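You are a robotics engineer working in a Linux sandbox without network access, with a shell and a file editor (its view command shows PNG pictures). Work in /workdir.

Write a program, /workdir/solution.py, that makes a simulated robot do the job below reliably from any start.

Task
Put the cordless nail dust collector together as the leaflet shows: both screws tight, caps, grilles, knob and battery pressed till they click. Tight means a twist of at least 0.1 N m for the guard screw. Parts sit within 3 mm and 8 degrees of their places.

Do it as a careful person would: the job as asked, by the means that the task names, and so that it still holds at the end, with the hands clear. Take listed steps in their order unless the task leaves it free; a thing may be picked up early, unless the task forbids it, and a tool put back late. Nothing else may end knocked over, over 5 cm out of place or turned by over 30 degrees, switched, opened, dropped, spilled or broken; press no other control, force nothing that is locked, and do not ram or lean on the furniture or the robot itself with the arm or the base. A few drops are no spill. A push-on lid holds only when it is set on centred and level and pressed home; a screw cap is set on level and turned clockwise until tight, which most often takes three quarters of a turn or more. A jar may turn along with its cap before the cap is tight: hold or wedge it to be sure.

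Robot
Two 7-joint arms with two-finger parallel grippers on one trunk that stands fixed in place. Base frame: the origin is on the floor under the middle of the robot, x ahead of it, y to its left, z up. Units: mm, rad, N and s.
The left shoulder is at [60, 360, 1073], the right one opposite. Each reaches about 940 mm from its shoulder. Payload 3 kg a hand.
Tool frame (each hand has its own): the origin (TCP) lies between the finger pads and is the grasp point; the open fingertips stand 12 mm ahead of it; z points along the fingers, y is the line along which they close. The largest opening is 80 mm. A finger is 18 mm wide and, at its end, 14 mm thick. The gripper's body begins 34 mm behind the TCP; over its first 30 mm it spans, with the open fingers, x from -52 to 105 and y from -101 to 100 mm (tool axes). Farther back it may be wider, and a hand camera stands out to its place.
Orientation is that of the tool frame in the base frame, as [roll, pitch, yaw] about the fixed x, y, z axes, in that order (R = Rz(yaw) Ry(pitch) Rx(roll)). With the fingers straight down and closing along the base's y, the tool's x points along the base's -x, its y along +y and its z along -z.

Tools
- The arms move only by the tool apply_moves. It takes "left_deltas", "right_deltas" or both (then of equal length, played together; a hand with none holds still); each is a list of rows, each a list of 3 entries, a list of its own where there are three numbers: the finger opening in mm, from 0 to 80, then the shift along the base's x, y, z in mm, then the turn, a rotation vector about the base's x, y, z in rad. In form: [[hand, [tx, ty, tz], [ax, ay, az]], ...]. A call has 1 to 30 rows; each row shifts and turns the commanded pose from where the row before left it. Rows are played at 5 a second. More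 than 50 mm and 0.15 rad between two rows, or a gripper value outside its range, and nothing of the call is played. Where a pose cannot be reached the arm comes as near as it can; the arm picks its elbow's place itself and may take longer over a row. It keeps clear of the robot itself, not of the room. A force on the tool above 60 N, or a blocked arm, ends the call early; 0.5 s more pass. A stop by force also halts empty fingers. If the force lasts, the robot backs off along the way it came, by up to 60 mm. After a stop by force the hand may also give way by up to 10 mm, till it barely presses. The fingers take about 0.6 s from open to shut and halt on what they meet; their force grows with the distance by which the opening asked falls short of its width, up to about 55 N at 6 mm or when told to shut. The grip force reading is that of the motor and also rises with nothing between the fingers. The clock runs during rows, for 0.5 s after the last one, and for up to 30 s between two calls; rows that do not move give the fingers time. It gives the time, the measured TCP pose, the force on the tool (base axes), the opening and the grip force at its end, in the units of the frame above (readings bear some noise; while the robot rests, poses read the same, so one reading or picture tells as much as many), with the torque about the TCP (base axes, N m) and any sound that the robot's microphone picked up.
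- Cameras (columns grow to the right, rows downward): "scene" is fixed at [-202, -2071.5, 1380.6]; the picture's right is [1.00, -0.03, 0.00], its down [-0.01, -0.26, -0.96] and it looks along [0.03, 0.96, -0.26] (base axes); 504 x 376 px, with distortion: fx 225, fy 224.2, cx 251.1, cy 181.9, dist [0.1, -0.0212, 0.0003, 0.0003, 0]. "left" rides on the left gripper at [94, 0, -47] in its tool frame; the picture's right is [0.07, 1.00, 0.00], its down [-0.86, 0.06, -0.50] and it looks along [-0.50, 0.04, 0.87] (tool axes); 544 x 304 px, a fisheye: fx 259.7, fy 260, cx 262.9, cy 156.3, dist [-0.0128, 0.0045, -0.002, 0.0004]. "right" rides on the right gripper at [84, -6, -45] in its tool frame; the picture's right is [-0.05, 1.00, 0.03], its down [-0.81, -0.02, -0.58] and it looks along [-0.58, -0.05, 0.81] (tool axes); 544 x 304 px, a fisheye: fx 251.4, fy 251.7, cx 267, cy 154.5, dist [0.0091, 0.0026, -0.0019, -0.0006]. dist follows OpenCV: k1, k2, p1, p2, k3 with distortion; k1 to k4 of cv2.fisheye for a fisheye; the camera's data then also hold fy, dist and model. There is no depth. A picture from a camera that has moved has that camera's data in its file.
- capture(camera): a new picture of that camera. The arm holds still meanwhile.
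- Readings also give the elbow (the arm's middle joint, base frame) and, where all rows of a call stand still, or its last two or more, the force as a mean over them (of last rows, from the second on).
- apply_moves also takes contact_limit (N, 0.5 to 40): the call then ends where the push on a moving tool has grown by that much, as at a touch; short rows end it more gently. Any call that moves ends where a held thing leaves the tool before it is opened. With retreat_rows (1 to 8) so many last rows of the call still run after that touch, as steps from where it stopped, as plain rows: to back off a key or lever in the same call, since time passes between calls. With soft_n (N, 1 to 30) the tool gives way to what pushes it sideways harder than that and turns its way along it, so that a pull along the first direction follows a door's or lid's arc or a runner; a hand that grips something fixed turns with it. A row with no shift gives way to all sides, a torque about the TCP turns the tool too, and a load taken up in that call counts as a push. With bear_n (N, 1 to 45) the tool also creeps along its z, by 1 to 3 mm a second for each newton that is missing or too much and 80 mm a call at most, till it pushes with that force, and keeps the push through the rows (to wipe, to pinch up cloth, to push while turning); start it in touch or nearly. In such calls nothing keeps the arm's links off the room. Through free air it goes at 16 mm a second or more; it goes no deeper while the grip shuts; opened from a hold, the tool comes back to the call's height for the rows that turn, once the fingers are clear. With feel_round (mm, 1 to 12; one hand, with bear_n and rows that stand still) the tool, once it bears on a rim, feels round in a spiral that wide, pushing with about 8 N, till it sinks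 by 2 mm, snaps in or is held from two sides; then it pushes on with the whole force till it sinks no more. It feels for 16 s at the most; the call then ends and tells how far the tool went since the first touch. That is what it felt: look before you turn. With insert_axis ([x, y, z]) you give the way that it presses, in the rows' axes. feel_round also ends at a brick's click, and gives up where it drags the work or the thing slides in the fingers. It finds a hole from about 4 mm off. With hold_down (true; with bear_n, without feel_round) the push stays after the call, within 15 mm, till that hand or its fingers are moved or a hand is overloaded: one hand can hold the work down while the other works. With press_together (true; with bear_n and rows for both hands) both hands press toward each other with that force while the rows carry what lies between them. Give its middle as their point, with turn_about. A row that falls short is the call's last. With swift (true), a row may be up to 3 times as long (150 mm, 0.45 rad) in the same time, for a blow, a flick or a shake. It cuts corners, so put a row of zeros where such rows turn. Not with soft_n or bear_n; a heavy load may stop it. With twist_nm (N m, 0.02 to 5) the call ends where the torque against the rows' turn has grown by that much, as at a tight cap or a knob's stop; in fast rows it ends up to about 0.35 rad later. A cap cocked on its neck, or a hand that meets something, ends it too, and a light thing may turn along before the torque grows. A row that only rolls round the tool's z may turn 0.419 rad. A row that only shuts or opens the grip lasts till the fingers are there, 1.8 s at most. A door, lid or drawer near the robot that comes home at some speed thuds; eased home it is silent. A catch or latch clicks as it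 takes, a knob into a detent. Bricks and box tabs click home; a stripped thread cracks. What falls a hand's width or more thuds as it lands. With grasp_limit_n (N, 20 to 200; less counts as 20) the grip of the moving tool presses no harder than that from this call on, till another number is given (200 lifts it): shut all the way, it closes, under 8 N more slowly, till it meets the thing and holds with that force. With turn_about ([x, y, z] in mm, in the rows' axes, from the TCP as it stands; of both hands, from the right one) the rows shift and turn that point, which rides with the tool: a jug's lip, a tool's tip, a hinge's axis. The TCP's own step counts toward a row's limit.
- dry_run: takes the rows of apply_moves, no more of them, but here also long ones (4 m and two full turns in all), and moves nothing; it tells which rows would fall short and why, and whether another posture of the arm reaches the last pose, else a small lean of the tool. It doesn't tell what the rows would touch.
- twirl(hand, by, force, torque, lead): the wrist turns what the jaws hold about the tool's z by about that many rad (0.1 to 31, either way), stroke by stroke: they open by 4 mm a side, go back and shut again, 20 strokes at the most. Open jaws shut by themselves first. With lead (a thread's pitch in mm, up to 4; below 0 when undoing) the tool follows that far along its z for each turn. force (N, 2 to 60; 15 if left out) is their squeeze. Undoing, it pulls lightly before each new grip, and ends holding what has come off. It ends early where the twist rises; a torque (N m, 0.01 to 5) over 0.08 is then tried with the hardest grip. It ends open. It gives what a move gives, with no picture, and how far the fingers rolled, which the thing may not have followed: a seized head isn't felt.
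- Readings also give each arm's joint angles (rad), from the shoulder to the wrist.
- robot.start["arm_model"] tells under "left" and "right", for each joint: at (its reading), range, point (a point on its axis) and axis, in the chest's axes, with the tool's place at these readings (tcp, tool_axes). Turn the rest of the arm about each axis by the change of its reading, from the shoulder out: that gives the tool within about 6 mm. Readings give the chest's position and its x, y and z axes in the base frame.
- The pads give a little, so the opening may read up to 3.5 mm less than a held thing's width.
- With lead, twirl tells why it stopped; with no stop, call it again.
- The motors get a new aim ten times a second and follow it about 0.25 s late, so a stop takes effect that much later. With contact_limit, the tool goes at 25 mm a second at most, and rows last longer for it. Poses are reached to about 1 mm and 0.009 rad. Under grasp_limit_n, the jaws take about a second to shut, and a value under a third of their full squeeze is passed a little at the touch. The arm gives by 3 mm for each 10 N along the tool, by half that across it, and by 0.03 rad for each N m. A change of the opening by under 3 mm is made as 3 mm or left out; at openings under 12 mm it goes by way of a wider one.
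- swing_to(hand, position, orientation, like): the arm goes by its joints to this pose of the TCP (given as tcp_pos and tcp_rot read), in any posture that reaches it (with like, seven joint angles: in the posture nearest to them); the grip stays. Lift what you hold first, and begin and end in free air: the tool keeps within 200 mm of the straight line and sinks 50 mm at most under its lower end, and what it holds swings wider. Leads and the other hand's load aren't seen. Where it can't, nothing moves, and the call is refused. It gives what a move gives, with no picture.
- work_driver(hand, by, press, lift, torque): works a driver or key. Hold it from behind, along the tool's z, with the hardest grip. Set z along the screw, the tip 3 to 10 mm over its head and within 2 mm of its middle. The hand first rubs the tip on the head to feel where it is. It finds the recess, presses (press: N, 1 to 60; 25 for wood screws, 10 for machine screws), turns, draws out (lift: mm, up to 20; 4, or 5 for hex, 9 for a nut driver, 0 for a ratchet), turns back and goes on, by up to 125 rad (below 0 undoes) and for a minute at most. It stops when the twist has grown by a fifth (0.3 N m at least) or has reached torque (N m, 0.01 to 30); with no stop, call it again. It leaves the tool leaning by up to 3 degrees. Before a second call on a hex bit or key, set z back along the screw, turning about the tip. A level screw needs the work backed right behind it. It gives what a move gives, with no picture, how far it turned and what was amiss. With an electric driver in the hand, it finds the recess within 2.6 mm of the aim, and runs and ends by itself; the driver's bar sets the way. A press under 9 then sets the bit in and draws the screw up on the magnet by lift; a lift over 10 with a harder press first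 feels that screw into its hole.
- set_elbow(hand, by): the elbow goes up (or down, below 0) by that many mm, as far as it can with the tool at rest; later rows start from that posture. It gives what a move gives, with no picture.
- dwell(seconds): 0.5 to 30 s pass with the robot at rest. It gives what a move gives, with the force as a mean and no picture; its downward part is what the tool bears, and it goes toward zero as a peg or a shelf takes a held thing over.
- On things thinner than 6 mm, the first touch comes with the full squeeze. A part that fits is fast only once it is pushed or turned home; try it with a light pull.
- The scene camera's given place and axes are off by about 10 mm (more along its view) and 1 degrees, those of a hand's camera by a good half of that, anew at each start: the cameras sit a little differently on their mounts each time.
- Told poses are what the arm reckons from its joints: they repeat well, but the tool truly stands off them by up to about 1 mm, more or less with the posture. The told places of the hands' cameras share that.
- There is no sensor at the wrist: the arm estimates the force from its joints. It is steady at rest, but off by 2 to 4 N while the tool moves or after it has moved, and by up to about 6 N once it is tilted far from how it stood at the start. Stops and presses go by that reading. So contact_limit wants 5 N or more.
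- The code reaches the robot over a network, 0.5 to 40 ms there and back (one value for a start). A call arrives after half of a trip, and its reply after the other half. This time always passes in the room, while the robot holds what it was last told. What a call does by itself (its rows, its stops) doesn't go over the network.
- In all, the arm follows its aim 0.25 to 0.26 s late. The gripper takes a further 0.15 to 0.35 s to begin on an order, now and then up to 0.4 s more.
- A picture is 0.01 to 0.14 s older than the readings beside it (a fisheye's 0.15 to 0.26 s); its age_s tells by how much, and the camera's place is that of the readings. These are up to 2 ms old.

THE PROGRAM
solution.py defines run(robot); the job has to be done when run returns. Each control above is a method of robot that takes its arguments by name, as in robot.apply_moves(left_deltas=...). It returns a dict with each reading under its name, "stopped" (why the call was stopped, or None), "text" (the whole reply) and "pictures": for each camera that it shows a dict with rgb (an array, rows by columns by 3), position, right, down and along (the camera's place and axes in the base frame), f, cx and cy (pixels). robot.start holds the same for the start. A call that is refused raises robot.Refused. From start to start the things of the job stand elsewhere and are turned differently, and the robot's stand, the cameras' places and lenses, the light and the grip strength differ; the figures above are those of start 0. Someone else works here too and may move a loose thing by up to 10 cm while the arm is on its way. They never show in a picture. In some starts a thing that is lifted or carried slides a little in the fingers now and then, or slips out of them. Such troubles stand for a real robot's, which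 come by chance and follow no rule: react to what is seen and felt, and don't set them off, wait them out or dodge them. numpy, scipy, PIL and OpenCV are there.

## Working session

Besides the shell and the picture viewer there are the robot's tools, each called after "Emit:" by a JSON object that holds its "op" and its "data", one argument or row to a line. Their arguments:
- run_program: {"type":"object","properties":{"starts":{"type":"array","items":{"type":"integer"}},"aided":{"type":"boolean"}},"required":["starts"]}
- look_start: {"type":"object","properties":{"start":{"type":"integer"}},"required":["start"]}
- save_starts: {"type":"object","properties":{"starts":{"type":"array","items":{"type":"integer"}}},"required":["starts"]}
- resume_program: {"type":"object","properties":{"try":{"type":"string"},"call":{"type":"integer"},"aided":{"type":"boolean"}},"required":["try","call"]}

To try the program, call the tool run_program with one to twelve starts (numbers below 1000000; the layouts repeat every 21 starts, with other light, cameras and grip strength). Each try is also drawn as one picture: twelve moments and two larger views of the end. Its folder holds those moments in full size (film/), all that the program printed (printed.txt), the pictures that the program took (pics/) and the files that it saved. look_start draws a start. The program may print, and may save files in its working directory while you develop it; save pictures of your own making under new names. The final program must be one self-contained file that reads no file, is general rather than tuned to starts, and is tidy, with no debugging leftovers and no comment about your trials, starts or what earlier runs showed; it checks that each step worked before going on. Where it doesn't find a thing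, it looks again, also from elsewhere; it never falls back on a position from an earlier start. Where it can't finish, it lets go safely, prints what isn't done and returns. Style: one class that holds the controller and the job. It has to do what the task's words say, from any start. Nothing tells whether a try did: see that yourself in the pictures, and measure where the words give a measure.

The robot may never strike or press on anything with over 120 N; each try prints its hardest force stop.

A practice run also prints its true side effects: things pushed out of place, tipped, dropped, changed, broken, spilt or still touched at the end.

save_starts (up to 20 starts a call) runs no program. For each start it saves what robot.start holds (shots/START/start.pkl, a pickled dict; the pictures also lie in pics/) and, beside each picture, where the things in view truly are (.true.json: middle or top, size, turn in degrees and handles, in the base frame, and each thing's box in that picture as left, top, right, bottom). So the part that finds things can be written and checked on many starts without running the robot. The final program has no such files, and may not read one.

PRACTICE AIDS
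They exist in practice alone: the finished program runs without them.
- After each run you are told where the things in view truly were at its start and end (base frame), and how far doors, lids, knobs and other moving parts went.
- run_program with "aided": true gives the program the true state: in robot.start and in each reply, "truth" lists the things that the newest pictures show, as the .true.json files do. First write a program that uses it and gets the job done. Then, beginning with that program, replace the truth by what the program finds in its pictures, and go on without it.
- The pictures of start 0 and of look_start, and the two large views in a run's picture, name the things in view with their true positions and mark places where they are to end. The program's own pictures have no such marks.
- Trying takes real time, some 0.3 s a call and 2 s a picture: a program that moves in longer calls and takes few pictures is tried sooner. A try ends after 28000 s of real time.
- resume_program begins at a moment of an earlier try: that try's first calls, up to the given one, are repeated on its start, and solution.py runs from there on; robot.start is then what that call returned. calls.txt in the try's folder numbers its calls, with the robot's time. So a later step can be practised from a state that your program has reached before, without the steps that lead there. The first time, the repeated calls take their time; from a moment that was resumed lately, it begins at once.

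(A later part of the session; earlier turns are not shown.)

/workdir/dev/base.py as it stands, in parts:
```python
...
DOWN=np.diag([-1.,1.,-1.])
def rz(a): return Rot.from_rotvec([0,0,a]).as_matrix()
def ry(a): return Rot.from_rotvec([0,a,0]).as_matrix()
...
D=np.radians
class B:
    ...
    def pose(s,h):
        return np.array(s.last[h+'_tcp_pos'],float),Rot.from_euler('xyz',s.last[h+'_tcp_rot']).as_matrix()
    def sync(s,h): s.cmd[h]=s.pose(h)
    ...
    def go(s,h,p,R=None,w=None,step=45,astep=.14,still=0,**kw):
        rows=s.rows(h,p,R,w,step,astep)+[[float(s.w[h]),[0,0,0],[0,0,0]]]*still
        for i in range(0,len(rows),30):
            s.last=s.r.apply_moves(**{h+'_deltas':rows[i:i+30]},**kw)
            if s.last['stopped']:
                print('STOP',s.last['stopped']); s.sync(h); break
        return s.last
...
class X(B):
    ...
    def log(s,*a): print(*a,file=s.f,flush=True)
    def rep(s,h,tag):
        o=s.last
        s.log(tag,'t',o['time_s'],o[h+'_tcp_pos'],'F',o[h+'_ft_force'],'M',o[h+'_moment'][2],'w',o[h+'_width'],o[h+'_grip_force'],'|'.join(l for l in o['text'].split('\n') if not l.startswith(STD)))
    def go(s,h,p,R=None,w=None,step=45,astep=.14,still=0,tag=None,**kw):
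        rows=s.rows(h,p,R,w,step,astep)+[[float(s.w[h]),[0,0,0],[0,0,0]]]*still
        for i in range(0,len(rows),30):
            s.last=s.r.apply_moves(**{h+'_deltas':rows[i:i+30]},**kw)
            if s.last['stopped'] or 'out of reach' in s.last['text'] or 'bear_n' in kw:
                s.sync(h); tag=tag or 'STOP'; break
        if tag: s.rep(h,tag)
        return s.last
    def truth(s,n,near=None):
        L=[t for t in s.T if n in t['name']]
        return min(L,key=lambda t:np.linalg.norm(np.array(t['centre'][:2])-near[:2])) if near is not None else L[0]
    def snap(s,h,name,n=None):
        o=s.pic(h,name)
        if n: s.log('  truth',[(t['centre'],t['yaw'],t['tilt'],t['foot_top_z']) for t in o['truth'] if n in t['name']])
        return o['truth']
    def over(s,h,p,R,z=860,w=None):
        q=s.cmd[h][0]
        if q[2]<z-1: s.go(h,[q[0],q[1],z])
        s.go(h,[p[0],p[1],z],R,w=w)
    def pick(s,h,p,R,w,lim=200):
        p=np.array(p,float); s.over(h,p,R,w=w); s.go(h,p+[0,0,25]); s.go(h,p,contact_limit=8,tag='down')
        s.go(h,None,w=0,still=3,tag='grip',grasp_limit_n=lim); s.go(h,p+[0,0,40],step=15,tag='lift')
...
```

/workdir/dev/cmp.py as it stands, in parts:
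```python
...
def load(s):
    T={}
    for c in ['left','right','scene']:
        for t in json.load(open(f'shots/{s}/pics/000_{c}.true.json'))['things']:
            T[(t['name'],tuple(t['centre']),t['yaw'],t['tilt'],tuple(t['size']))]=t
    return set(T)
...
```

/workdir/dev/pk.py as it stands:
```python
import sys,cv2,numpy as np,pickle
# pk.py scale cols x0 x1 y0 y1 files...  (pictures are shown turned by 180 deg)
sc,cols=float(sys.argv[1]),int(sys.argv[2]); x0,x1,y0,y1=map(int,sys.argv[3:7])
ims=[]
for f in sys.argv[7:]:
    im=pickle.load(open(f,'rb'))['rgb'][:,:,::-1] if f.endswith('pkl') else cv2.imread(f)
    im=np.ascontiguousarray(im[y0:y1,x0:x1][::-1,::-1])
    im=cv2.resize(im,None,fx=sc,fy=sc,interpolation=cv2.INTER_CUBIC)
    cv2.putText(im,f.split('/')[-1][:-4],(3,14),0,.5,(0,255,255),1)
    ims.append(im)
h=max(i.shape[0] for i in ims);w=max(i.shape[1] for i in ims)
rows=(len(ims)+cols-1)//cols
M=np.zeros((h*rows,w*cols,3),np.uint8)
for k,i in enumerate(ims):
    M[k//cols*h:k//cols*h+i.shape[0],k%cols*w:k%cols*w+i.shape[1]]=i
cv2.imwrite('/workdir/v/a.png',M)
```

```bash
cd /workdir; sed -n '/^def run/,$p' runs/014_start18/solution.py; cat runs/014_start18/log.txt | cut -c1-260 | head -40; cat runs/014_start18/printed.txt | tail -20 | cut -c1-400; ls runs/014_start18
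```

```text
def run(robot):
    b=X(robot); h='right'; Z=np.array([0,0,1.]); O=[0,0,0]
    def mv(rows,tag=None,**k):
        t=time.time(); b.last=robot.apply_moves(right_deltas=rows,**k)
        if tag: b.rep(h,tag+' %.1f yaw %.2f'%(time.time()-t,b.last['right_tcp_rot'][2]))
    mv([[17,[0,0,.8],O]],'up')
    for tq in(.05,.1,.15): mv([[17,O,[0,0,-.06]]]*6,'free %.2f'%tq,twist_nm=tq)
    mv([[17,O,[0,0,.4]]]*6)
    for g,ts in((20,(.1,.15,.2,.3)),(200,(.15,.2,.3,.4,.5))):
        mv([[0,O,O]],'grip',grasp_limit_n=g)
        for tq in ts:
            mv([[0,O,[0,0,-.06]]]*6,'g%d %.2f'%(g,tq),twist_nm=tq); b.log([(t['centre'],t['yaw']) for t in b.last['truth'] if 'guard screw' in t['name'] or 'housing' in t['name']][::2])
        mv([[17,O,O]]+[[17,O,[0,0,.4]]]*2)
up 3.3 yaw 3.04 t 348.8 [717.0, -148.3, 786.2] F [2.0, 0.8, -2.2] M -0.09 w 16.5 0.0 
free 0.05 5.5 yaw 2.82 t 350.6 [717.0, -149.1, 786.2] F [1.0, 0.8, -0.8] M -0.12 w 16.5 0.0 stopped in row 5 (right hand): the torque grew by the amount asked; the commanded pose is now the measured one
free 0.10 2.7 yaw 2.62 t 352.1 [717.3, -149.6, 786.5] F [1.1, 1.5, -1.6] M -0.06 w 16.5 0.1 stopped in row 5 (right hand): the torque grew by the amount asked; the commanded pose is now the measured one
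free 0.15 2.2 yaw 2.26 t 353.8 [717.6, -149.6, 786.2] F [1.6, 1.5, 0.6] M -0.26 w 16.5 0.1 
grip 5.3 yaw -1.63 t 357.0 [716.0, -149.4, 786.3] F [-1.0, 1.2, -0.1] M -0.12 w 10.0 19.7 left_mean force: [-1.51, -1.13, 1.36]|right_mean force: [-0.24, 1.61, -0.02]
g20 0.10 3.3 yaw -1.65 t 357.9 [715.9, -149.6, 786.3] F [2.9, 1.0, 0.4] M -0.1 w 10.0 19.8 stopped in row 2 (right hand): the torque grew by the amount asked; the commanded pose is now the measured one
[([716.0, -149.0, 770.0], -94.0), ([718.0, -55.0, 754.0], -94.0)]
g20 0.15 13.7 yaw -2.01 t 360.8 [715.5, -149.3, 786.2] F [1.3, 0.6, -1.1] M -0.02 w 9.7 18.8 stopped in row 6 (right hand): the torque grew by the amount asked; the commanded pose is now the measured one
[([716.0, -149.0, 770.0], -94.0), ([718.0, -55.0, 754.0], -94.0)]
g20 0.20 7.6 yaw -2.37 t 362.5 [715.6, -148.6, 786.3] F [4.1, 1.0, -1.5] M -0.02 w 10.0 19.8 
[([716.0, -149.0, 770.0], -94.0), ([718.0, -55.0, 754.0], -94.0)]
g20 0.30 6.8 yaw -2.73 t 364.2 [715.2, -148.5, 786.3] F [-0.8, 2.0, -0.2] M 0.02 w 9.7 19.4 
[([716.0, -149.0, 770.0], -94.0), ([718.0, -55.0, 754.0], -94.0)]
grip 4.8 yaw -1.93 t 367.0 [715.7, -149.5, 786.5] F [0.9, 2.3, 0.6] M -0.2 w 9.5 38.0 left_mean force: [-1.53, -1.13, 0.3]|right_mean force: [1.22, 2.62, 0.05]
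g200 0.15 3.4 yaw -1.96 t 367.9 [715.6, -149.6, 786.5] F [2.1, 1.7, -1.4] M -0.21 w 9.5 37.3 stopped in row 2 (right hand): the torque grew by the amount asked; the commanded pose is now the measured one
[([716.0, -149.0, 770.0], -94.0), ([718.0, -55.0, 754.0], -94.0)]
g200 0.20 3.3 yaw -1.99 t 368.8 [715.5, -149.7, 787.0] F [0.9, 0.3, 0.4] M -0.05 w 8.9 38.0 stopped in row 2 (right hand): the torque grew by the amount asked; the commanded pose is now the measured one
[([716.0, -149.0, 770.0], -94.0), ([718.0, -55.0, 754.0], -94.0)]
g200 0.30 8.5 yaw -2.34 t 371.3 [715.6, -149.3, 787.2] F [2.0, 2.1, 1.5] M 0.1 w 9.2 38.4 
[([716.0, -149.0, 770.0], -94.0), ([718.0, -55.0, 754.0], -94.0)]
g200 0.40 5.8 yaw -2.70 t 373.1 [715.2, -149.1, 787.3] F [1.5, 1.9, 0.7] M -0.07 w 9.2 37.7 
[([716.0, -149.0, 770.0], -95.0), ([718.0, -55.0, 754.0], -94.0)]
g200 0.50 6.2 yaw -3.06 t 374.8 [715.2, -148.8, 787.3] F [5.0, 5.5, 2.0] M -0.01 w 9.2 37.9 
[([716.0, -149.0, 770.0], -95.0), ([718.0, -55.0, 754.0], -94.0)]
calls.txt
film
film.png
log.txt
printed.txt
solution.py
```

```bash
cd /workdir; cp dev/base.py solution.py; cat >> solution.py <<'EOF'
def run(robot):
    b=X(robot); h='right'; Z=np.array([0,0,1.]); O=[0,0,0]
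    b.T=pickle.load(open('/workdir/runs/016_start18/o_r.pkl','rb'))['truth']
    def mv(rows,**k): b.last=robot.apply_moves(right_deltas=rows,**k)
    def M(): return robot.dwell(seconds=2)['right_moment'][2]
    mv([[17,[0,0,.8],O]]+[[17,O,[0,0,.4]]]*4)
    for g in(20,200,200):
        mv([[0,O,O]],grasp_limit_n=g); mv([[0,O,[0,0,-.1]]]*3); a=M(); a2=M(); mv([[17,O,O]]); b.log('g',g,a,a2,M())
    for tq in(.12,.2,.4):
        b.last=robot.twirl(hand=h,by=1.0,force=20,torque=tq,lead=1); b.rep(h,'twirl %.2f'%tq)
    b.sync(h); b.w[h]=17
    b.go(h,b.cmd[h][0]+[0,0,60]); b.go(h,[700,-149,870],DOWN,w=80)
    T=b.snap(h,'a0'); b.T=[t for t in T if 'housing' in t['name']]+b.T
    H,RH=b.H(); zb=H(0,0,-42)[2]
    def move(n,near,yaw0,zg,w,tgt,yaw1,tag,push):
        t=b.truth(n,near); c=np.array(t['centre']); c[2]=zb+zg
        a=(t['yaw']+yaw0-yaw1+90)%180-90+yaw1
        b.pick(h,c,rz(D(a))@DOWN,w); R=RH@rz(D(yaw1))@DOWN
        b.over(h,H(*tgt),R,z=H(0,0,70)[2]+zg); T=b.snap(h,tag+'_in',n)
        t=min([t for t in T if n in t['name']],key=lambda t:-t['centre'][2]); off=np.array(t['centre'])-b.pose(h)[0]; off[2]=0; b.log('off',off)
        p=H(*tgt)+Z*zg-off
        b.go(h,p+Z*16); b.go(h,p-Z*12,contact_limit=7,tag='set'); b.snap(h,tag+'_set',n)
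        for i in range(push):
            b.go(h,b.cmd[h][0]-Z*3,tag='push')
            if 'heard' in b.last['text'] or b.last['right_ft_force'][2]>42: break
        b.sync(h); b.go(h,None,w=b.last['right_width']+10,tag='open'); b.go(h,b.cmd[h][0]+Z*50); b.snap(h,tag+'_out',n)
    move('cartridge',[792,-238],90,23,70,(5,-41,4),90,'f0',1)
    move('cartridge',[787,-325],90,23,70,(5,41,4),90,'f1',1)
    move('grille',[647,-455],90,14.5,76,(5,-41,16),90,'g0',9)
    move('knob',[650,-343],0,17,45,(69,70,0),0,'k',9)
EOF
```

```text
(no output)
```

Emit:
{"op": "resume_program", "data": {
  "try": "013_start18",
  "call": 193,
  "aided": true
}}

```text
start 18: the program ran to its end; ended at 498 s after 103 calls; force stops 0; side effects: none; picture: runs/017_start18/film.png
truly, at the start (base frame, mm): fan guard middle [839.0, 240.0, 739.0], turned 74.0 degrees; fan wheel middle [715.0, 333.0, 736.0], turned 141.0 degrees; filter cartridge middle [792.0, -238.0, 737.0], turned 113.0 degrees; fan wheel middle [564.0, 14.0, 736.0], turned 104.0 degrees; filter cartridge middle [787.0, -325.0, 737.0], turned 88.0 degrees; wrist rest middle [632.0, 262.0, 746.0], turned 86.0 degrees; hub cap middle [593.0, -107.0, 732.0], turned 128.0 degrees; filter grille middle [810.0, -431.0, 733.0], turned -13.0 degrees; hub cap middle [584.0, 313.0, 732.0], turned 154.0 degrees; filter grille middle [647.0, -455.0, 733.0], turned 10.0 degrees; speed knob middle [650.0, -343.0, 735.0], turned 99.0 degrees; battery pack middle [721.0, -377.0, 737.0], turned -76.0 degrees; cross screwdriver middle [579.0, -336.0, 743.0], turned -94.0 degrees; dust collector housing middle [720.0, -55.0, 754.0], turned -94.0 degrees; dust collector board middle [715.0, -55.0, 729.0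], turned -94.0 degrees
truly, at the end (base frame, mm): fan guard middle [723.0, -55.0, 781.0], turned 86.0 degrees; fan wheel middle [727.0, -15.0, 748.0], turned 141.0 degrees; filter cartridge middle [723.0, -95.0, 789.0], turned 176.0 degrees; fan wheel middle [720.0, -96.0, 748.0], turned 109.0 degrees; filter cartridge middle [727.0, -15.0, 789.0], turned -4.0 degrees; wrist rest middle [633.0, 262.0, 746.0], turned 86.0 degrees; filter grille middle [810.0, -431.0, 733.0], turned -13.0 degrees; guard screw middle [876.0, -340.0, 720.0], turned 42.0 degrees; filter grille middle [723.0, -95.0, 800.0], turned -4.0 degrees; speed knob middle [783.0, -4.0, 779.0], turned -176.0 degrees; battery pack middle [721.0, -377.0, 737.0], turned -76.0 degrees; dust collector housing middle [718.0, -55.0, 754.0], turned -94.0 degrees; dust collector board middle [715.0, -55.0, 729.0], turned -94.0 degrees; dust collector leaflet middle [1032.0, 18.0, 848.0], turned -101.0 degrees; cross screwdriver middle [579.0, -336.0, 743.0], turned -94.0 degrees
```

```bash
cd /workdir; sed 's/left_mean force[^|]*|right_mean force[^|]*//' runs/017_start18/log.txt | cut -c1-330; python dev/pk.py 1 3 0 544 0 304 runs/017_start18/{a0,f0_in,f0_set,f1_out,g0_in,g0_set,g0_out,k_in,k_out}.pkl
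```

```text
g 20 -0.21 -0.2 -0.05
g 200 0.01 -0.04 -0.22
g 200 -0.14 -0.08 -0.17
twirl 0.12 t 391.4 [716.7, -148.9, 786.4] F [1.0, 1.6, -0.3] M -0.07 w 17.8 0.2 |fingers rolled: 0.995|strokes: 1
twirl 0.20 t 399.2 [716.1, -149.2, 786.5] F [2.0, 3.0, -2.2] M -0.09 w 17.8 0.1 |fingers rolled: 0.995|strokes: 1
twirl 0.40 t 412.1 [715.7, -149.5, 786.6] F [0.2, 0.8, 0.0] M -0.12 w 16.7 0.0 |fingers rolled: 0.995|strokes: 1
down t 419.9 [792.4, -239.5, 755.3] F [2.7, 0.4, -0.2] M -0.19 w 69.9 0.0 stopped in row 1 (right hand): the force on the tool changed by as much as was asked; the commanded pose now lies on the row's line, as far along as the tool got
grip t 421.6 [792.1, -238.9, 755.0] F [2.5, 0.6, -0.3] M -0.08 w 48.9 38.4 
lift t 422.8 [792.0, -237.6, 789.7] F [1.4, 3.2, -0.7] M -0.08 w 48.9 38.1 
  truth [([720.0, -96.0, 844.0], 176.0, 0, [834.0, 854.0]), ([787.0, -325.0, 737.0], 88.0, 0, [727.0, 747.0])]
off [0.5 0.7 0. ]
set t 427.9 [719.9, -96.6, 807.2] F [2.6, -1.0, -0.9] M -0.08 w 48.9 37.8 stopped in row 1 (right hand): the force on the tool changed by as much as was asked; the commanded pose now lies on the row's line, as far along as the tool got
  truth [([720.0, -96.0, 789.0], 175.0, 0, [779.0, 799.0]), ([787.0, -325.0, 737.0], 88.0, 0, [727.0, 747.0])]
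push t 428.6 [720.0, -96.4, 807.1] F [2.5, -1.8, 4.8] M -0.05 w 48.9 37.8 
open t 429.9 [719.8, -96.4, 807.1] F [2.5, -0.8, -1.2] M -0.09 w 58.9 0.0 
  truth [([720.0, -96.0, 789.0], 175.0, 0, [779.0, 799.0]), ([787.0, -325.0, 737.0], 88.0, 0, [727.0, 747.0])]
down t 437.3 [786.6, -326.1, 746.8] F [2.0, 0.7, 0.1] M -0.01 w 69.9 0.1 
grip t 439.2 [786.6, -326.1, 746.8] F [2.1, 0.9, 0.0] M -0.01 w 49.4 38.4 
lift t 440.3 [786.8, -326.5, 786.6] F [3.2, 2.2, -0.4] M -0.16 w 49.4 37.6 
  truth [([720.0, -96.0, 789.0], 175.0, 0, [779.0, 799.0]), ([725.0, -16.0, 849.0], -4.0, 0, [839.0, 859.0])]
off [-0.3 -1.   0. ]
set t 446.8 [725.9, -14.0, 798.8] F [2.1, 0.4, 1.0] M -0.07 w 49.4 37.9 stopped in row 1 (right hand): the force on the tool changed by as much as was asked; the commanded pose now lies on the row's line, as far along as the tool got
  truth [([720.0, -96.0, 789.0], 175.0, 0, [779.0, 799.0]), ([726.0, -15.0, 789.0], -4.0, 0, [779.0, 799.0])]
push t 447.6 [726.6, -13.7, 798.9] F [2.5, 0.6, 4.8] M 0.05 w 49.4 38.1 
open t 448.9 [726.5, -13.8, 798.9] F [1.9, 0.1, 0.6] M -0.01 w 59.4 0.0 
  truth [([720.0, -96.0, 789.0], 175.0, 0, [779.0, 799.0]), ([727.0, -15.0, 789.0], -4.0, 0, [779.0, 799.0])]
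down t 455.8 [646.3, -454.8, 740.1] F [0.3, 1.2, 4.8] M -0.1 w 76.4 0.1 
grip t 457.5 [646.5, -454.8, 740.1] F [1.7, 0.4, 3.9] M 0.02 w 55.6 37.9 
lift t 458.6 [645.8, -455.7, 778.1] F [1.2, 0.8, -1.9] M -0.14 w 55.6 37.8 
  truth [([810.0, -431.0, 733.0], -13.0, 0, [727.0, 738.0]), ([719.0, -96.0, 843.0], -4.0, 0, [837.0, 848.0])]
off [-0.1 -0.4  0. ]
set t 463.7 [719.7, -95.8, 811.2] F [1.7, 1.0, 0.2] M -0.29 w 55.6 38.2 stopped in row 1 (right hand): the force on the tool changed by as much as was asked; the commanded pose now lies on the row's line, as far along as the tool got
  truth [([810.0, -431.0, 733.0], -13.0, 0, [727.0, 738.0]), ([720.0, -97.0, 804.0], -4.0, 0, [799.0, 810.0])]
push t 464.4 [719.3, -95.6, 811.1] F [1.8, 0.1, 4.5] M -0.22 w 55.6 37.4 
push t 465.1 [720.3, -95.0, 811.0] F [-0.5, -0.4, 9.3] M -0.12 w 55.6 37.6 
push t 465.9 [720.6, -94.9, 811.0] F [0.3, -0.3, 13.5] M -0.13 w 55.6 37.7 
push t 466.6 [720.7, -94.9, 811.0] F [-2.2, -1.8, 19.0] M -0.16 w 55.6 37.9 
push t 467.3 [721.4, -95.1, 811.3] F [-4.4, -2.6, 24.4] M -0.13 w 55.6 38.2 
push t 468.0 [722.1, -94.6, 810.7] F [-4.8, -3.9, 28.5] M -0.16 w 55.6 38.2 
push t 468.8 [722.3, -94.6, 810.7] F [-6.4, -4.1, 34.3] M -0.15 w 55.6 37.7 
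push t 469.5 [722.6, -94.6, 810.6] F [-6.8, -4.7, 39.0] M -0.15 w 55.6 37.9 
push t 470.2 [722.8, -94.7, 810.6] F [-9.1, -5.6, 44.4] M -0.14 w 55.6 37.7 
open t 471.9 [723.6, -94.6, 809.4] F [2.1, -0.9, 1.1] M -0.06 w 65.6 0.2 
  truth [([810.0, -431.0, 733.0], -13.0, 0, [727.0, 738.0]), ([723.0, -95.0, 800.0], -4.0, 4, [792.0, 809.0])]
down t 479.9 [645.2, -343.3, 741.0] F [1.2, 0.1, 0.4] M -0.2 w 44.8 0.7 stopped in row 1 (right hand): the force on the tool changed by as much as was asked; the commanded pose now lies on the row's line, as far along as the tool got
grip t 481.6 [645.2, -343.3, 740.9] F [1.2, 0.1, -0.6] M -0.2 w 25.1 38.2 
lift t 482.7 [650.4, -343.4, 783.3] F [-0.7, -0.1, -1.1] M -0.1 w 25.1 38.3 
STOP t 486.5 [785.1, -5.0, 855.6] F [1.6, 0.0, -1.2] M 0.13 w 24.8 37.8 right hand out of reach, approached as far as the arm can: row 10 (row 10: the arm is stretched; short by 16.0 mm and 0.052 rad)
  truth [([785.0, -6.0, 849.0], -176.0, 1, [841.0, 858.0])]
off [-0.1 -1.   0. ]
STOP t 487.2 [784.5, -2.8, 847.3] F [2.2, -0.8, -0.4] M -0.08 w 24.8 38.3 right hand out of reach, approached as far as the arm can: row 1 (row 1: the arm is stretched; short by 19.0 mm and 0.0 rad)
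set t 488.2 [783.8, -2.0, 834.6] F [4.1, 0.1, 1.1] M -0.17 w 24.8 38.5 right hand out of reach, approached as far as the arm can: row 1 (row 1: the arm is stretched; short by 26.0 mm and 0.0 rad)
  truth [([784.0, -3.0, 829.0], -176.0, 1, [820.0, 837.0])]
push t 489.0 [783.4, -2.3, 831.9] F [3.9, -0.3, 0.6] M -0.1 w 24.8 38.1 
push t 489.7 [783.0, -2.3, 828.4] F [2.9, 0.2, 1.7] M -0.11 w 24.8 38.4 
push t 490.4 [783.4, -2.2, 826.3] F [3.2, 0.0, 0.4] M -0.14 w 24.8 37.9 
push t 491.3 [783.0, -2.5, 823.2] F [3.0, -0.4, -0.4] M -0.16 w 24.8 38.3 
push t 492.1 [782.8, -2.4, 820.4] F [3.8, -0.7, -1.3] M -0.16 w 24.8 38.6 
push t 493.0 [782.1, -2.6, 817.3] F [3.2, 0.0, -1.1] M -0.31 w 24.8 38.1 
push t 493.9 [782.3, -2.6, 813.6] F [3.1, 0.5, -0.7] M 0.02 w 24.8 38.1 
push t 494.8 [782.5, -2.8, 810.6] F [2.2, 1.1, 0.2] M -0.18 w 24.8 38.2 
push t 495.6 [782.3, -2.7, 808.3] F [1.9, 1.6, 0.5] M 0.09 w 24.8 38.5 
open t 497.1 [782.3, -2.7, 808.4] F [1.8, 1.6, 0.5] M 0.09 w 34.8 0.2 
  truth [([783.0, -4.0, 779.0], -176.0, 9, [769.0, 790.0])]
```

View /workdir/v/a.png

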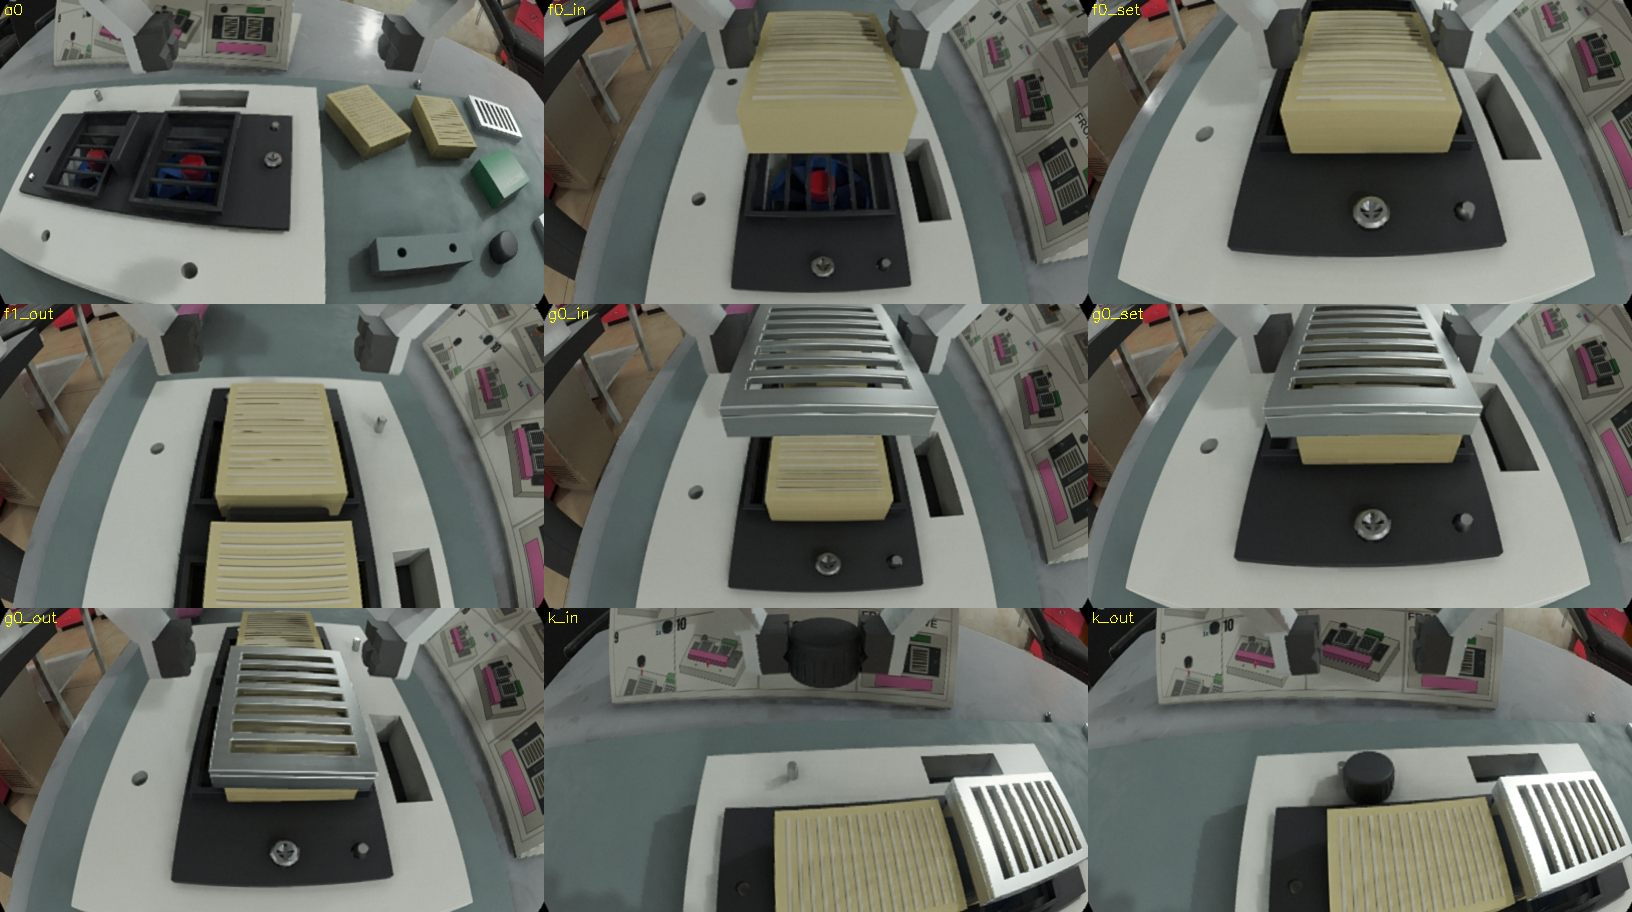

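```bash
cd /workdir
cp dev/base.py solution.py; cat >> solution.py <<'EOF'
def run(robot):
    b=X(robot); h='right'; Z=np.array([0,0,1.]); O=[0,0,0]
    b.T=pickle.load(open('/workdir/runs/016_start18/o_r.pkl','rb'))['truth']
    def mv(rows,**k): b.last=robot.apply_moves(right_deltas=rows,**k); return b.last
    mv([[17,[0,0,.8],O]]+[[17,O,[0,0,.4]]]*4)
    for g,w,ts in((0,17,(.05,.1,.15)),(20,0,(.1,.15,.2)),(200,0,(.15,.2,.25,.3))):
        y0=b.pose(h)[1]
        if g: mv([[0,O,O]],grasp_limit_n=g)
        for tq in ts:
            b.log('g',g,tq,[(int(bool(mv([[w,O,[0,0,-.06]]]*2,twist_nm=tq)['stopped'])),b.last['right_moment'][2]) for i in range(5)],b.last['right_tcp_pos'],b.last['right_width'])
        a=Rot.from_matrix(y0@b.pose(h)[1].T).as_rotvec()[2]
        mv([[17,O,O]]+[[17,O,[0,0,a/7]]]*7)
    b.sync(h); b.w[h]=17
    b.go(h,b.cmd[h][0]+[0,0,60]); b.sync(h); b.go(h,[700,-149,870],DOWN,w=80)
    T=b.snap(h,'a0'); b.T=[t for t in T if 'housing' in t['name']]+b.T
    H,RH=b.H(); zb=H(0,0,-42)[2]
    def push(n):
        r=b.pose(h)[0]-[60,-360,0]; r[2]=0; r/=np.linalg.norm(r)
        for i in range(n):
            b.go(h,b.cmd[h][0]-(Z+.15*r)*3,tag='push')
            if 'heard' in b.last['text'] or b.last['right_ft_force'][2]>42: break
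        if n: b.go(h,b.cmd[h][0]+(Z+.15*r)*max(0,b.last['right_ft_force'][2]/1.8),tag='relax')
    def out(tag,n):
        b.go(h,None,w=min(80,b.last['right_width']+10),tag='open'); b.go(h,b.cmd[h][0]+Z*50); b.sync(h); b.snap(h,tag+'_out',n)
    def move(n,near,yaw0,zg,w,tgt,yaw1,tag,npush,tilt=0,high=16):
        t=b.truth(n,near); c=np.array(t['centre']); c[2]=zb+zg
        a=(t['yaw']+yaw0-yaw1+90)%180-90+yaw1
        b.pick(h,c,rz(D(a))@ry(D(tilt))@DOWN,w); R=RH@rz(D(yaw1))@ry(D(tilt))@DOWN; b.sync(h)
        b.over(h,H(*tgt),R,z=H(0,0,50)[2]+zg); T=b.snap(h,tag+'_in',n)
        t=min([t for t in T if n in t['name']],key=lambda t:-t['centre'][2]); off=np.array(t['centre'])-b.pose(h)[0]; off[2]=0; b.log('off',off)
        p=H(*tgt)+Z*zg-off
        b.go(h,p+Z*high); b.sync(h); b.go(h,p-Z*6,contact_limit=7,tag='set'); b.snap(h,tag+'_set',n)
        push(npush); out(tag,n)
    def top(tgt,n,tag):
        p=H(*tgt)+Z*12.7; b.go(h,p+Z*15,w=0,still=2); b.sync(h); b.go(h,p-Z*15,contact_limit=7,tag='top'); push(10); out(tag,n)
    move('cartridge',[787,-325],0,23,80,(5,-41,4),90,'f0',1)
    move('cartridge',[792,-238],0,23,80,(5,41,4),90,'f1',1)
    move('grille',[647,-455],90,17.5,72,(5,-41,16),0,'g0',0); top((5,-41,27),'grille','g0t')
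    move('grille',[810,-431],0,15.5,80,(5,41,16),90,'g1',10)
    move('knob',[650,-343],0,19,45,(69,70,0),0,'k',10,tilt=-15)
    c=np.array([721,-377,737.])
    for k,yaw in enumerate((14,104,194,-76)):
        R=rz(D(yaw))@ry(D(-20))@DOWN; p=c-R@(np.array([88,0,-44])+170*np.array([-.45,0,.89]))
        if yaw<0: b.go(h,None,rz(D(60))@DOWN)
        b.over(h,p,R,z=850,w=80); b.snap(h,'b%d'%k)
    R=rz(D(14))@ry(D(-20))@DOWN; p=c+rz(D(14))@[-14,0,7]
    b.pick(h,p,R,76); b.sync(h); b.go(h,[700,-360,860]); R2=rz(D(-90))@ry(D(65))@DOWN; b.go(h,None,R2); b.snap(h,'b4','battery')
    b.go(h,[700,-360,zb+52]); b.go(h,[700,-360,zb+33],contact_limit=6,tag='stand'); b.snap(h,'b5','battery'); b.go(h,None,w=78); b.go(h,b.cmd[h][0]+Z*70); b.sync(h)
    b.go(h,[680,-360,870],DOWN); b.T=b.snap(h,'b6','battery')
EOF
```

```text
(no output)
```

Emit:
{"op": "resume_program", "data": {
  "try": "013_start18",
  "call": 193,
  "aided": true
}}

```text
start 18: the program ran to its end; ended at 573 s after 200 calls; force stops 0; side effects: none; picture: runs/018_start18/film.png
truly, at the start (base frame, mm): fan guard middle [839.0, 240.0, 739.0], turned 74.0 degrees; fan wheel middle [715.0, 333.0, 736.0], turned 141.0 degrees; filter cartridge middle [792.0, -238.0, 737.0], turned 113.0 degrees; fan wheel middle [564.0, 14.0, 736.0], turned 104.0 degrees; filter cartridge middle [787.0, -325.0, 737.0], turned 88.0 degrees; wrist rest middle [632.0, 262.0, 746.0], turned 86.0 degrees; hub cap middle [593.0, -107.0, 732.0], turned 128.0 degrees; filter grille middle [810.0, -431.0, 733.0], turned -13.0 degrees; hub cap middle [584.0, 313.0, 732.0], turned 154.0 degrees; filter grille middle [647.0, -455.0, 733.0], turned 10.0 degrees; speed knob middle [650.0, -343.0,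 735.0], turned 99.0 degrees; battery pack middle [721.0, -377.0, 737.0], turned -76.0 degrees; cross screwdriver middle [579.0, -336.0, 743.0], turned -94.0 degrees; dust collector housing middle [720.0, -55.0, 754.0], turned -94.0 degrees; dust collector board middle [715.0, -55.0, 729.0], turned -94.0 degrees
truly, at the end (base frame, mm): fan guard middle [723.0, -55.0, 781.0], turned 85.0 degrees; filter cartridge middle [726.0, -15.0, 787.0], turned 85.0 degrees; filter cartridge middle [720.0, -96.0, 783.0], turned 85.0 degrees; wrist rest middle [633.0, 262.0, 746.0], turned 86.0 degrees; guard screw middle [716.0, -149.0, 770.0], turned -95.0 degrees; filter grille middle [810.0, -433.0, 733.0], turned -13.0 degrees; guard screw middle [876.0, -340.0, 720.0], turned 42.0 degrees; filter grille middle [720.0, -96.0, 792.0], turned 86.0 degrees; speed knob middle [793.0, 9.0, 780.0], turned 176.0 degrees; battery pack middle [700.0, -357.0, 750.0], turned 180.0 degrees; cross screwdriver middle [579.0, -336.0, 743.0], turned -94.0 degrees; dust collector housing middle [718.0, -55.0, 754.0], turned -95.0 degrees; dust collector board middle [715.0, -55.0, 729.0], turned -94.0 degrees
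```

```bash
cd /workdir; sed 's/left_mean force[^|]*|right_mean force[^|]*//; s/stopped in row . (right hand): the force.*/STOPF/' runs/018_start18/log.txt | grep -v -e '^lift' -e '^relax' | cut -c1-200; python dev/pk.py .75 4 0 544 0 304 runs/018_start18/{f0_out,f1_out,g0_out,g0t_out,k_in,k_out,b0,b1,b2,b3,b4,b6}.pkl
```

```text
g 0 0.05 [(1, -0.04), (0, -0.12), (0, -0.19), (1, 0.01), (0, -0.07)] [716.7, -148.9, 786.3] 16.5
g 0 0.1 [(0, -0.07), (0, -0.18), (1, -0.15), (0, -0.07), (0, -0.05)] [717.1, -149.8, 786.2] 16.5
g 0 0.15 [(0, -0.09), (0, -0.11), (0, -0.19), (1, -0.19), (1, -0.03)] [717.1, -149.9, 786.2] 16.5
g 20 0.1 [(1, -0.15), (1, -0.09), (1, -0.29), (1, -0.21), (1, 0.02)] [715.5, -149.9, 786.4] 9.7
g 20 0.15 [(0, -0.1), (0, -0.06), (0, -0.09), (0, -0.04), (0, -0.08)] [715.1, -149.1, 786.1] 10.0
g 20 0.2 [(0, -0.24), (1, -0.05), (0, -0.07), (0, -0.11), (0, -0.1)] [715.4, -148.5, 786.2] 9.7
g 200 0.15 [(0, -0.05), (0, -0.08), (1, -0.02), (0, -0.15), (1, -0.04)] [715.7, -148.6, 786.2] 9.2
g 200 0.2 [(0, -0.07), (1, -0.13), (0, -0.02), (0, -0.09), (1, -0.21)] [715.6, -148.5, 786.2] 9.5
g 200 0.25 [(0, -0.02), (0, -0.07), (0, -0.17), (0, -0.07), (0, 0.13)] [715.7, -148.4, 786.2] 9.5
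g 200 0.3 [(0, -0.07), (0, -0.07), (0, -0.01), (0, 0.03), (0, 0.03)] [715.8, -148.6, 786.2] 9.5
down t 415.2 [786.8, -324.6, 750.6] F [2.3, 1.2, 1.4] M -0.16 w 79.9 0.0 
grip t 417.0 [786.7, -324.6, 750.4] F [2.4, 0.9, 1.3] M -0.16 w 69.1 38.2 
  truth [([792.0, -238.0, 737.0], 113.0, 0, [727.0, 747.0]), ([720.0, -97.0, 830.0], 85.0, 0, [820.0, 840.0])]
off [ 0.1 -1.   0. ]
set t 422.9 [719.1, -95.3, 798.3] F [2.6, 1.4, -3.0] M -0.06 w 69.1 37.5 STOPF
  truth [([792.0, -238.0, 737.0], 113.0, 0, [727.0, 747.0]), ([719.0, -96.0, 785.0], 85.0, 0, [775.0, 795.0])]
push t 423.7 [719.1, -95.3, 798.3] F [-0.3, 0.4, 3.6] M 0.08 w 69.1 37.9 
open t 425.7 [719.4, -95.1, 799.3] F [1.9, 1.1, 1.2] M -0.06 w 79.1 0.0 
  truth [([792.0, -238.0, 737.0], 113.0, 0, [727.0, 747.0]), ([719.0, -96.0, 785.0], 85.0, 0, [775.0, 795.0])]
down t 432.6 [792.2, -238.1, 750.0] F [0.6, 1.1, -1.0] M 0.0 w 79.1 0.0 
grip t 434.4 [791.9, -238.1, 749.8] F [0.6, 1.0, -0.9] M -0.06 w 69.1 38.4 
  truth [([727.0, -14.0, 829.0], 85.0, 0, [819.0, 839.0]), ([719.0, -96.0, 785.0], 85.0, 0, [775.0, 795.0])]
off [0.6 0.  0. ]
set t 440.6 [725.7, -14.1, 799.4] F [2.7, 1.9, 1.3] M -0.04 w 69.1 38.0 STOPF
  truth [([726.0, -15.0, 787.0], 85.0, 0, [777.0, 797.0]), ([719.0, -96.0, 785.0], 85.0, 0, [775.0, 795.0])]
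push t 441.3 [725.6, -14.3, 799.3] F [2.4, 2.8, 4.6] M 0.0 w 69.1 37.5 
open t 443.0 [725.6, -14.3, 799.1] F [2.8, 1.8, 1.9] M -0.01 w 79.1 0.0 
  truth [([726.0, -15.0, 787.0], 85.0, 0, [777.0, 797.0]), ([719.0, -96.0, 785.0], 85.0, 0, [775.0, 795.0])]
down t 452.8 [648.5, -455.1, 745.3] F [2.8, -0.5, -0.7] M -0.09 w 72.1 0.1 
grip t 454.5 [647.7, -455.0, 745.1] F [3.5, -0.8, -1.2] M -0.06 w 55.6 37.8 
  truth [([810.0, -431.0, 733.0], -13.0, 0, [727.0, 738.0]), ([720.0, -97.0, 825.0], 85.0, 0, [819.0, 830.0])]
off [-0.1 -0.7  0. ]
set t 461.6 [719.7, -95.1, 806.8] F [3.4, -1.4, 2.7] M -0.08 w 55.6 38.2 STOPF
  truth [([810.0, -431.0, 733.0], -13.0, 0, [727.0, 738.0]), ([720.0, -96.0, 795.0], 86.0, 0, [789.0, 800.0])]
open t 462.8 [719.4, -95.8, 806.2] F [3.0, -0.3, 2.1] M -0.2 w 65.6 0.7 
  truth [([810.0, -431.0, 733.0], -13.0, 0, [727.0, 738.0]), ([720.0, -96.0, 795.0], 85.0, 1, [789.0, 801.0])]
top t 466.9 [719.7, -96.3, 811.1] F [3.3, 0.9, 0.7] M -0.16 w 0.0 28.6 heard: snap|STOPF
push t 467.6 [719.3, -95.9, 810.0] F [3.3, 0.4, 2.6] M -0.19 w 0.0 28.9 
push t 468.3 [719.6, -95.9, 809.9] F [1.4, -0.9, 8.2] M -0.1 w 0.0 28.8 
push t 469.0 [719.6, -96.0, 809.9] F [1.9, -0.3, 12.5] M -0.11 w 0.0 28.6 
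push t 469.8 [719.8, -96.0, 809.8] F [-0.3, -1.2, 17.9] M -0.11 w 0.0 28.6 
push t 470.5 [719.8, -95.9, 809.7] F [-0.7, -2.1, 22.7] M -0.1 w 0.0 29.1 
push t 471.2 [719.9, -96.0, 809.7] F [-2.5, -1.4, 27.7] M -0.11 w 0.0 28.7 
push t 471.9 [719.9, -96.0, 809.6] F [-2.5, -2.3, 32.2] M -0.11 w 0.0 28.9 
push t 472.6 [719.9, -95.9, 809.6] F [-5.2, -3.6, 37.7] M -0.11 w 0.0 29.1 
push t 473.4 [719.9, -95.9, 809.5] F [-5.1, -4.5, 42.5] M -0.09 w 0.0 29.2 
open t 475.4 [719.6, -96.0, 810.0] F [3.0, 1.4, -0.4] M -0.1 w 10.0 0.0 
  truth [([810.0, -431.0, 733.0], -13.0, 0, [727.0, 738.0]), ([719.0, -96.0, 792.0], 86.0, 0, [786.0, 797.0])]
down t 485.6 [809.6, -431.4, 743.4] F [2.0, 0.5, -0.2] M 0.03 w 79.9 0.0 
grip t 487.3 [809.6, -431.3, 743.4] F [2.4, 0.6, -0.7] M -0.1 w 75.6 38.1 
STOP t 489.6 [809.5, -431.3, 834.9] F [0.5, 1.4, 0.4] M -0.16 w 65.6 0.0 heard: thud|stopped in row 2 (right hand): the held thing left the tool; the commanded pose is now the measured one
  truth [([810.0, -433.0, 733.0], -13.0, 0, [727.0, 738.0]), ([719.0, -96.0, 792.0], 86.0, 0, [786.0, 797.0])]
off [ -8.3 -81.1   0. ]
set t 494.9 [735.0, 66.4, 795.4] F [1.0, 1.3, 1.8] M -0.08 w 0.0 28.7 
  truth [([810.0, -433.0, 733.0], -13.0, 0, [727.0, 738.0]), ([719.0, -96.0, 792.0], 86.0, 0, [786.0, 797.0])]
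push t 495.7 [735.3, 66.5, 792.8] F [0.6, 0.7, 1.7] M -0.03 w 0.0 29.5 
push t 496.4 [734.3, 66.7, 789.5] F [1.7, -0.1, -0.2] M -0.08 w 0.0 28.7 
push t 497.2 [734.4, 66.4, 786.1] F [1.4, 0.7, -0.9] M 0.02 w 0.0 28.6 
push t 498.1 [733.6, 65.5, 783.3] F [2.7, 1.1, -0.9] M -0.11 w 0.0 28.6 
push t 498.9 [733.4, 65.7, 782.3] F [1.2, 0.1, 3.2] M -0.06 w 0.0 28.7 
push t 499.6 [733.4, 65.7, 782.3] F [-1.7, -1.7, 8.8] M -0.07 w 0.0 29.0 
push t 500.3 [733.4, 65.7, 782.3] F [1.5, 0.7, 11.4] M -0.05 w 0.0 28.5 
push t 501.0 [733.4, 65.7, 782.3] F [-0.8, -1.0, 16.7] M -0.05 w 0.0 28.7 
push t 501.8 [733.4, 65.7, 782.3] F [0.1, -1.6, 20.4] M -0.07 w 0.0 28.5 
push t 502.5 [733.4, 65.7, 782.3] F [-2.3, -3.0, 26.0] M -0.05 w 0.0 29.0 
open t 504.6 [733.3, 65.7, 782.3] F [3.3, 1.7, 0.0] M -0.1 w 10.0 0.1 
  truth [([810.0, -433.0, 733.0], -13.0, 0, [727.0, 738.0]), ([720.0, -96.0, 792.0], 86.0, 0, [786.0, 797.0])]
down t 513.5 [651.2, -343.2, 747.6] F [0.7, 1.1, -1.3] M -0.1 w 45.1 0.0 
grip t 515.3 [651.2, -343.3, 747.1] F [0.5, 1.3, -1.3] M -0.13 w 25.1 37.8 
  truth [([792.0, 9.0, 826.0], 175.0, 1, [818.0, 835.0])]
off [-1.1 -0.5  0. ]
set t 522.5 [793.9, 9.9, 791.8] F [0.4, 0.4, -0.4] M -0.17 w 25.1 38.0 STOPF
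  truth [([793.0, 9.0, 780.0], 175.0, 1, [771.0, 788.0])]
push t 523.2 [793.9, 9.9, 791.7] F [-0.4, 1.2, 3.3] M -0.2 w 25.1 37.7 
push t 524.0 [793.9, 9.8, 791.7] F [-3.5, -0.1, 7.9] M -0.2 w 25.1 38.2 
push t 524.7 [793.9, 9.9, 791.6] F [-2.3, -0.9, 12.0] M -0.2 w 25.1 38.1 
push t 525.4 [793.9, 9.9, 791.6] F [-5.2, -2.4, 16.7] M -0.2 w 25.1 38.5 
push t 526.1 [793.8, 9.9, 791.5] F [-6.0, -1.6, 20.7] M -0.2 w 25.1 38.1 
push t 526.9 [793.8, 9.9, 791.5] F [-5.8, -3.1, 25.4] M -0.19 w 25.1 38.0 
push t 527.6 [793.8, 9.9, 791.5] F [-7.7, -4.0, 29.6] M -0.2 w 25.1 38.1 
push t 528.3 [793.9, 10.1, 790.9] F [-8.9, -3.6, 32.8] M -0.19 w 25.1 38.2 
push t 529.0 [794.3, 10.2, 789.6] F [-6.7, -3.7, 34.1] M -0.04 w 25.1 38.0 
push t 529.8 [794.3, 10.2, 789.3] F [-7.2, -5.0, 38.7] M -0.02 w 25.1 38.4 
open t 532.0 [794.2, 10.1, 789.6] F [0.2, 1.4, -0.6] M 0.01 w 35.1 0.3 
  truth [([793.0, 9.0, 780.0], 176.0, 0, [772.0, 788.0])]
down t 558.4 [708.8, -382.3, 744.3] F [0.9, -0.4, 0.5] M 0.01 w 75.6 0.0 
grip t 560.1 [708.5, -382.2, 744.2] F [1.3, -0.4, 0.6] M 0.06 w 59.9 37.7 
  truth [([700.0, -355.0, 845.0], 180.0, 5, [821.0, 869.0])]
stand t 568.2 [700.4, -359.7, 765.9] F [1.7, -0.7, 0.7] M 0.0 w 59.9 38.2 STOPF
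  truth [([700.0, -355.0, 751.0], 180.0, 5, [727.0, 775.0])]
  truth [([700.0, -357.0, 750.0], 180.0, 0, [727.0, 773.0])]
```

View /workdir/v/a.png

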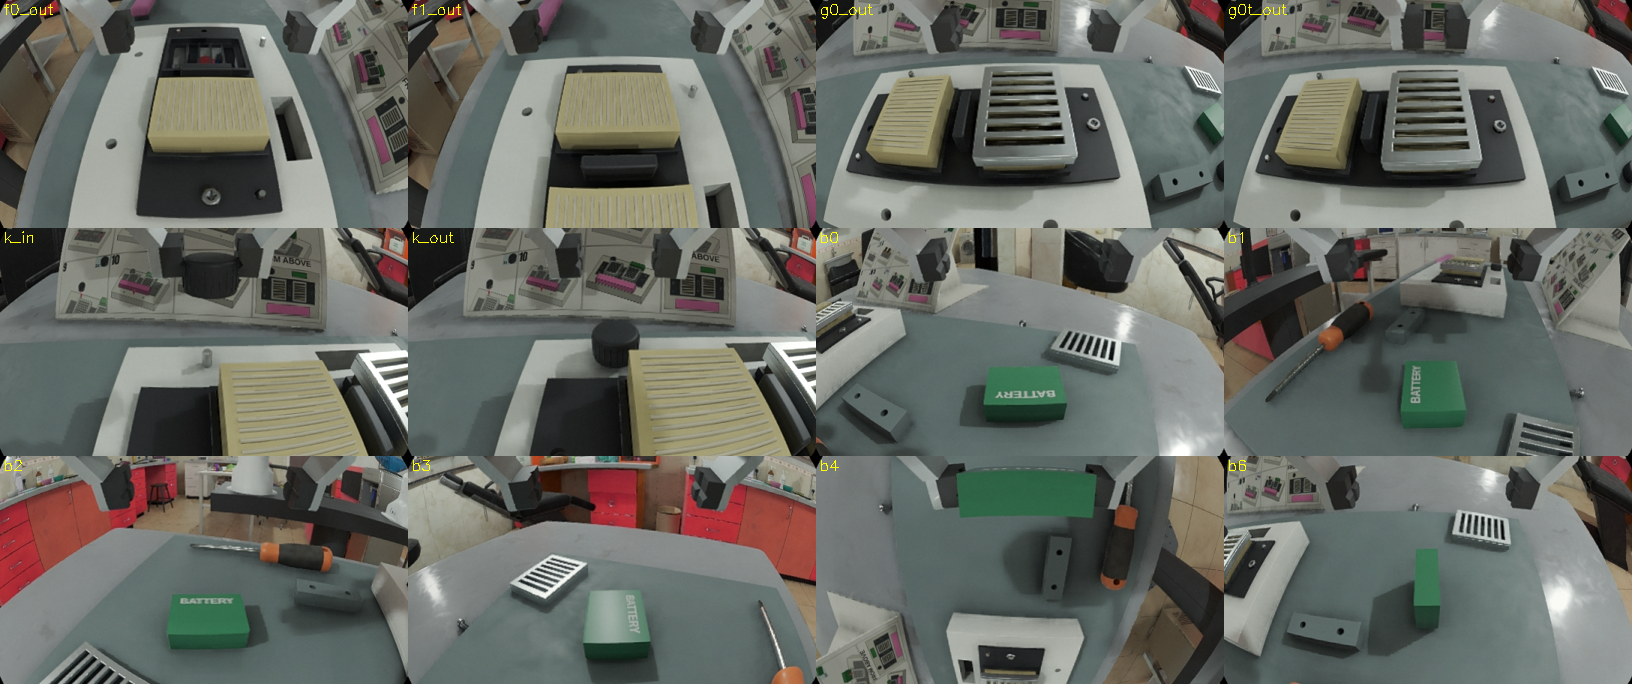

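```bash
cd /workdir; tail -1 runs/018_start18/calls.txt; cp dev/base.py solution.py; cat >> solution.py <<'EOF'
def run(robot):
    b=X(robot); h='right'; Z=np.array([0,0,1.]); O=[0,0,0]
    b.T=pickle.load(open('/workdir/runs/016_start18/o_r.pkl','rb'))['truth']
    RH=rz(D(-4.5)); H=lambda *p:np.array([718,-55,769.])+RH@np.array(p,float); zb=727
    def push(n,F=42):
        r=b.pose(h)[0]-[60,-360,0]; r[2]=0; r/=np.linalg.norm(r)
        for i in range(n):
            b.go(h,b.cmd[h][0]-(Z+.2*r)*3,tag='push')
            if 'heard' in b.last['text'] or b.last['right_ft_force'][2]>F: break
        if n: b.go(h,b.cmd[h][0]+(Z+.2*r)*max(0,b.last['right_ft_force'][2]/1.6),tag='relax')
    def out(tag,n):
        b.go(h,None,w=min(80,b.last['right_width']+10),tag='open'); b.go(h,b.cmd[h][0]+Z*50); b.sync(h); b.snap(h,tag+'_out',n)
    def top(tgt,n,tag,R,F):
        p=H(*tgt)+Z*12.7; b.over(h,p,R,w=0); b.go(h,p+Z*15,w=0); b.sync(h); b.go(h,p-Z*15,contact_limit=7,tag='top'); push(14,F); out(tag,n)
    def look(hh,c,yaw,pit,d,name):
        R=rz(D(yaw))@ry(D(pit))@DOWN; p=np.array(c)-R@(np.array([88,0,-44])+d*np.array([-.45,0,.89])); b.go(hh,p,R,w=80,still=1); b.snap(hh,name)
    look(h,[700,-357,750],80,-15,200,'b0'); b.go(h,None,DOWN); look(h,[700,-357,750],-70,-15,200,'b1')
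    top((69,70,19),'knob','k',rz(D(25))@ry(D(-10))@DOWN,50)
    top((5,41,28),'cartridge','f',DOWN,20)
    b.pick(h,[700,-357,772],rz(D(-90))@DOWN,76); b.sync(h); p=H(69,-40,45); R=RH@DOWN
    b.over(h,p,R,z=865); T=b.snap(h,'bin','battery'); off=np.array([t for t in T if 'batt' in t['name']][0]['centre'])-b.pose(h)[0]; off[2]=0; p-=off
    b.go(h,p+Z*6); b.sync(h); b.go(h,p-Z*40,contact_limit=7,tag='set'); b.snap(h,'bset','battery'); push(12,45); out('b','battery')
    ax=rz(D(-94))@[1,0,0]; c=np.array([579,-336,743.])-ax*64
    b.pick(h,c,rz(D(86))@ry(D(30))@DOWN,56); b.snap(h,'d0','driver'); b.sync(h); b.go(h,[c[0],c[1],900]); b.go(h,[680,-250,980],rz(D(70))@ry(D(-60))@DOWN)
    s=H(5,-94,9); b.go(h,s+Z*(166+10),still=2,tag='above'); b.snap(h,'d1','driver')
    b.go('left',[500,50,1000]); look('left',s,-25,-15,230,'l0'); look('left',s,-75,-10,230,'l1')
EOF
```

```text
393 573.5 s capture
```

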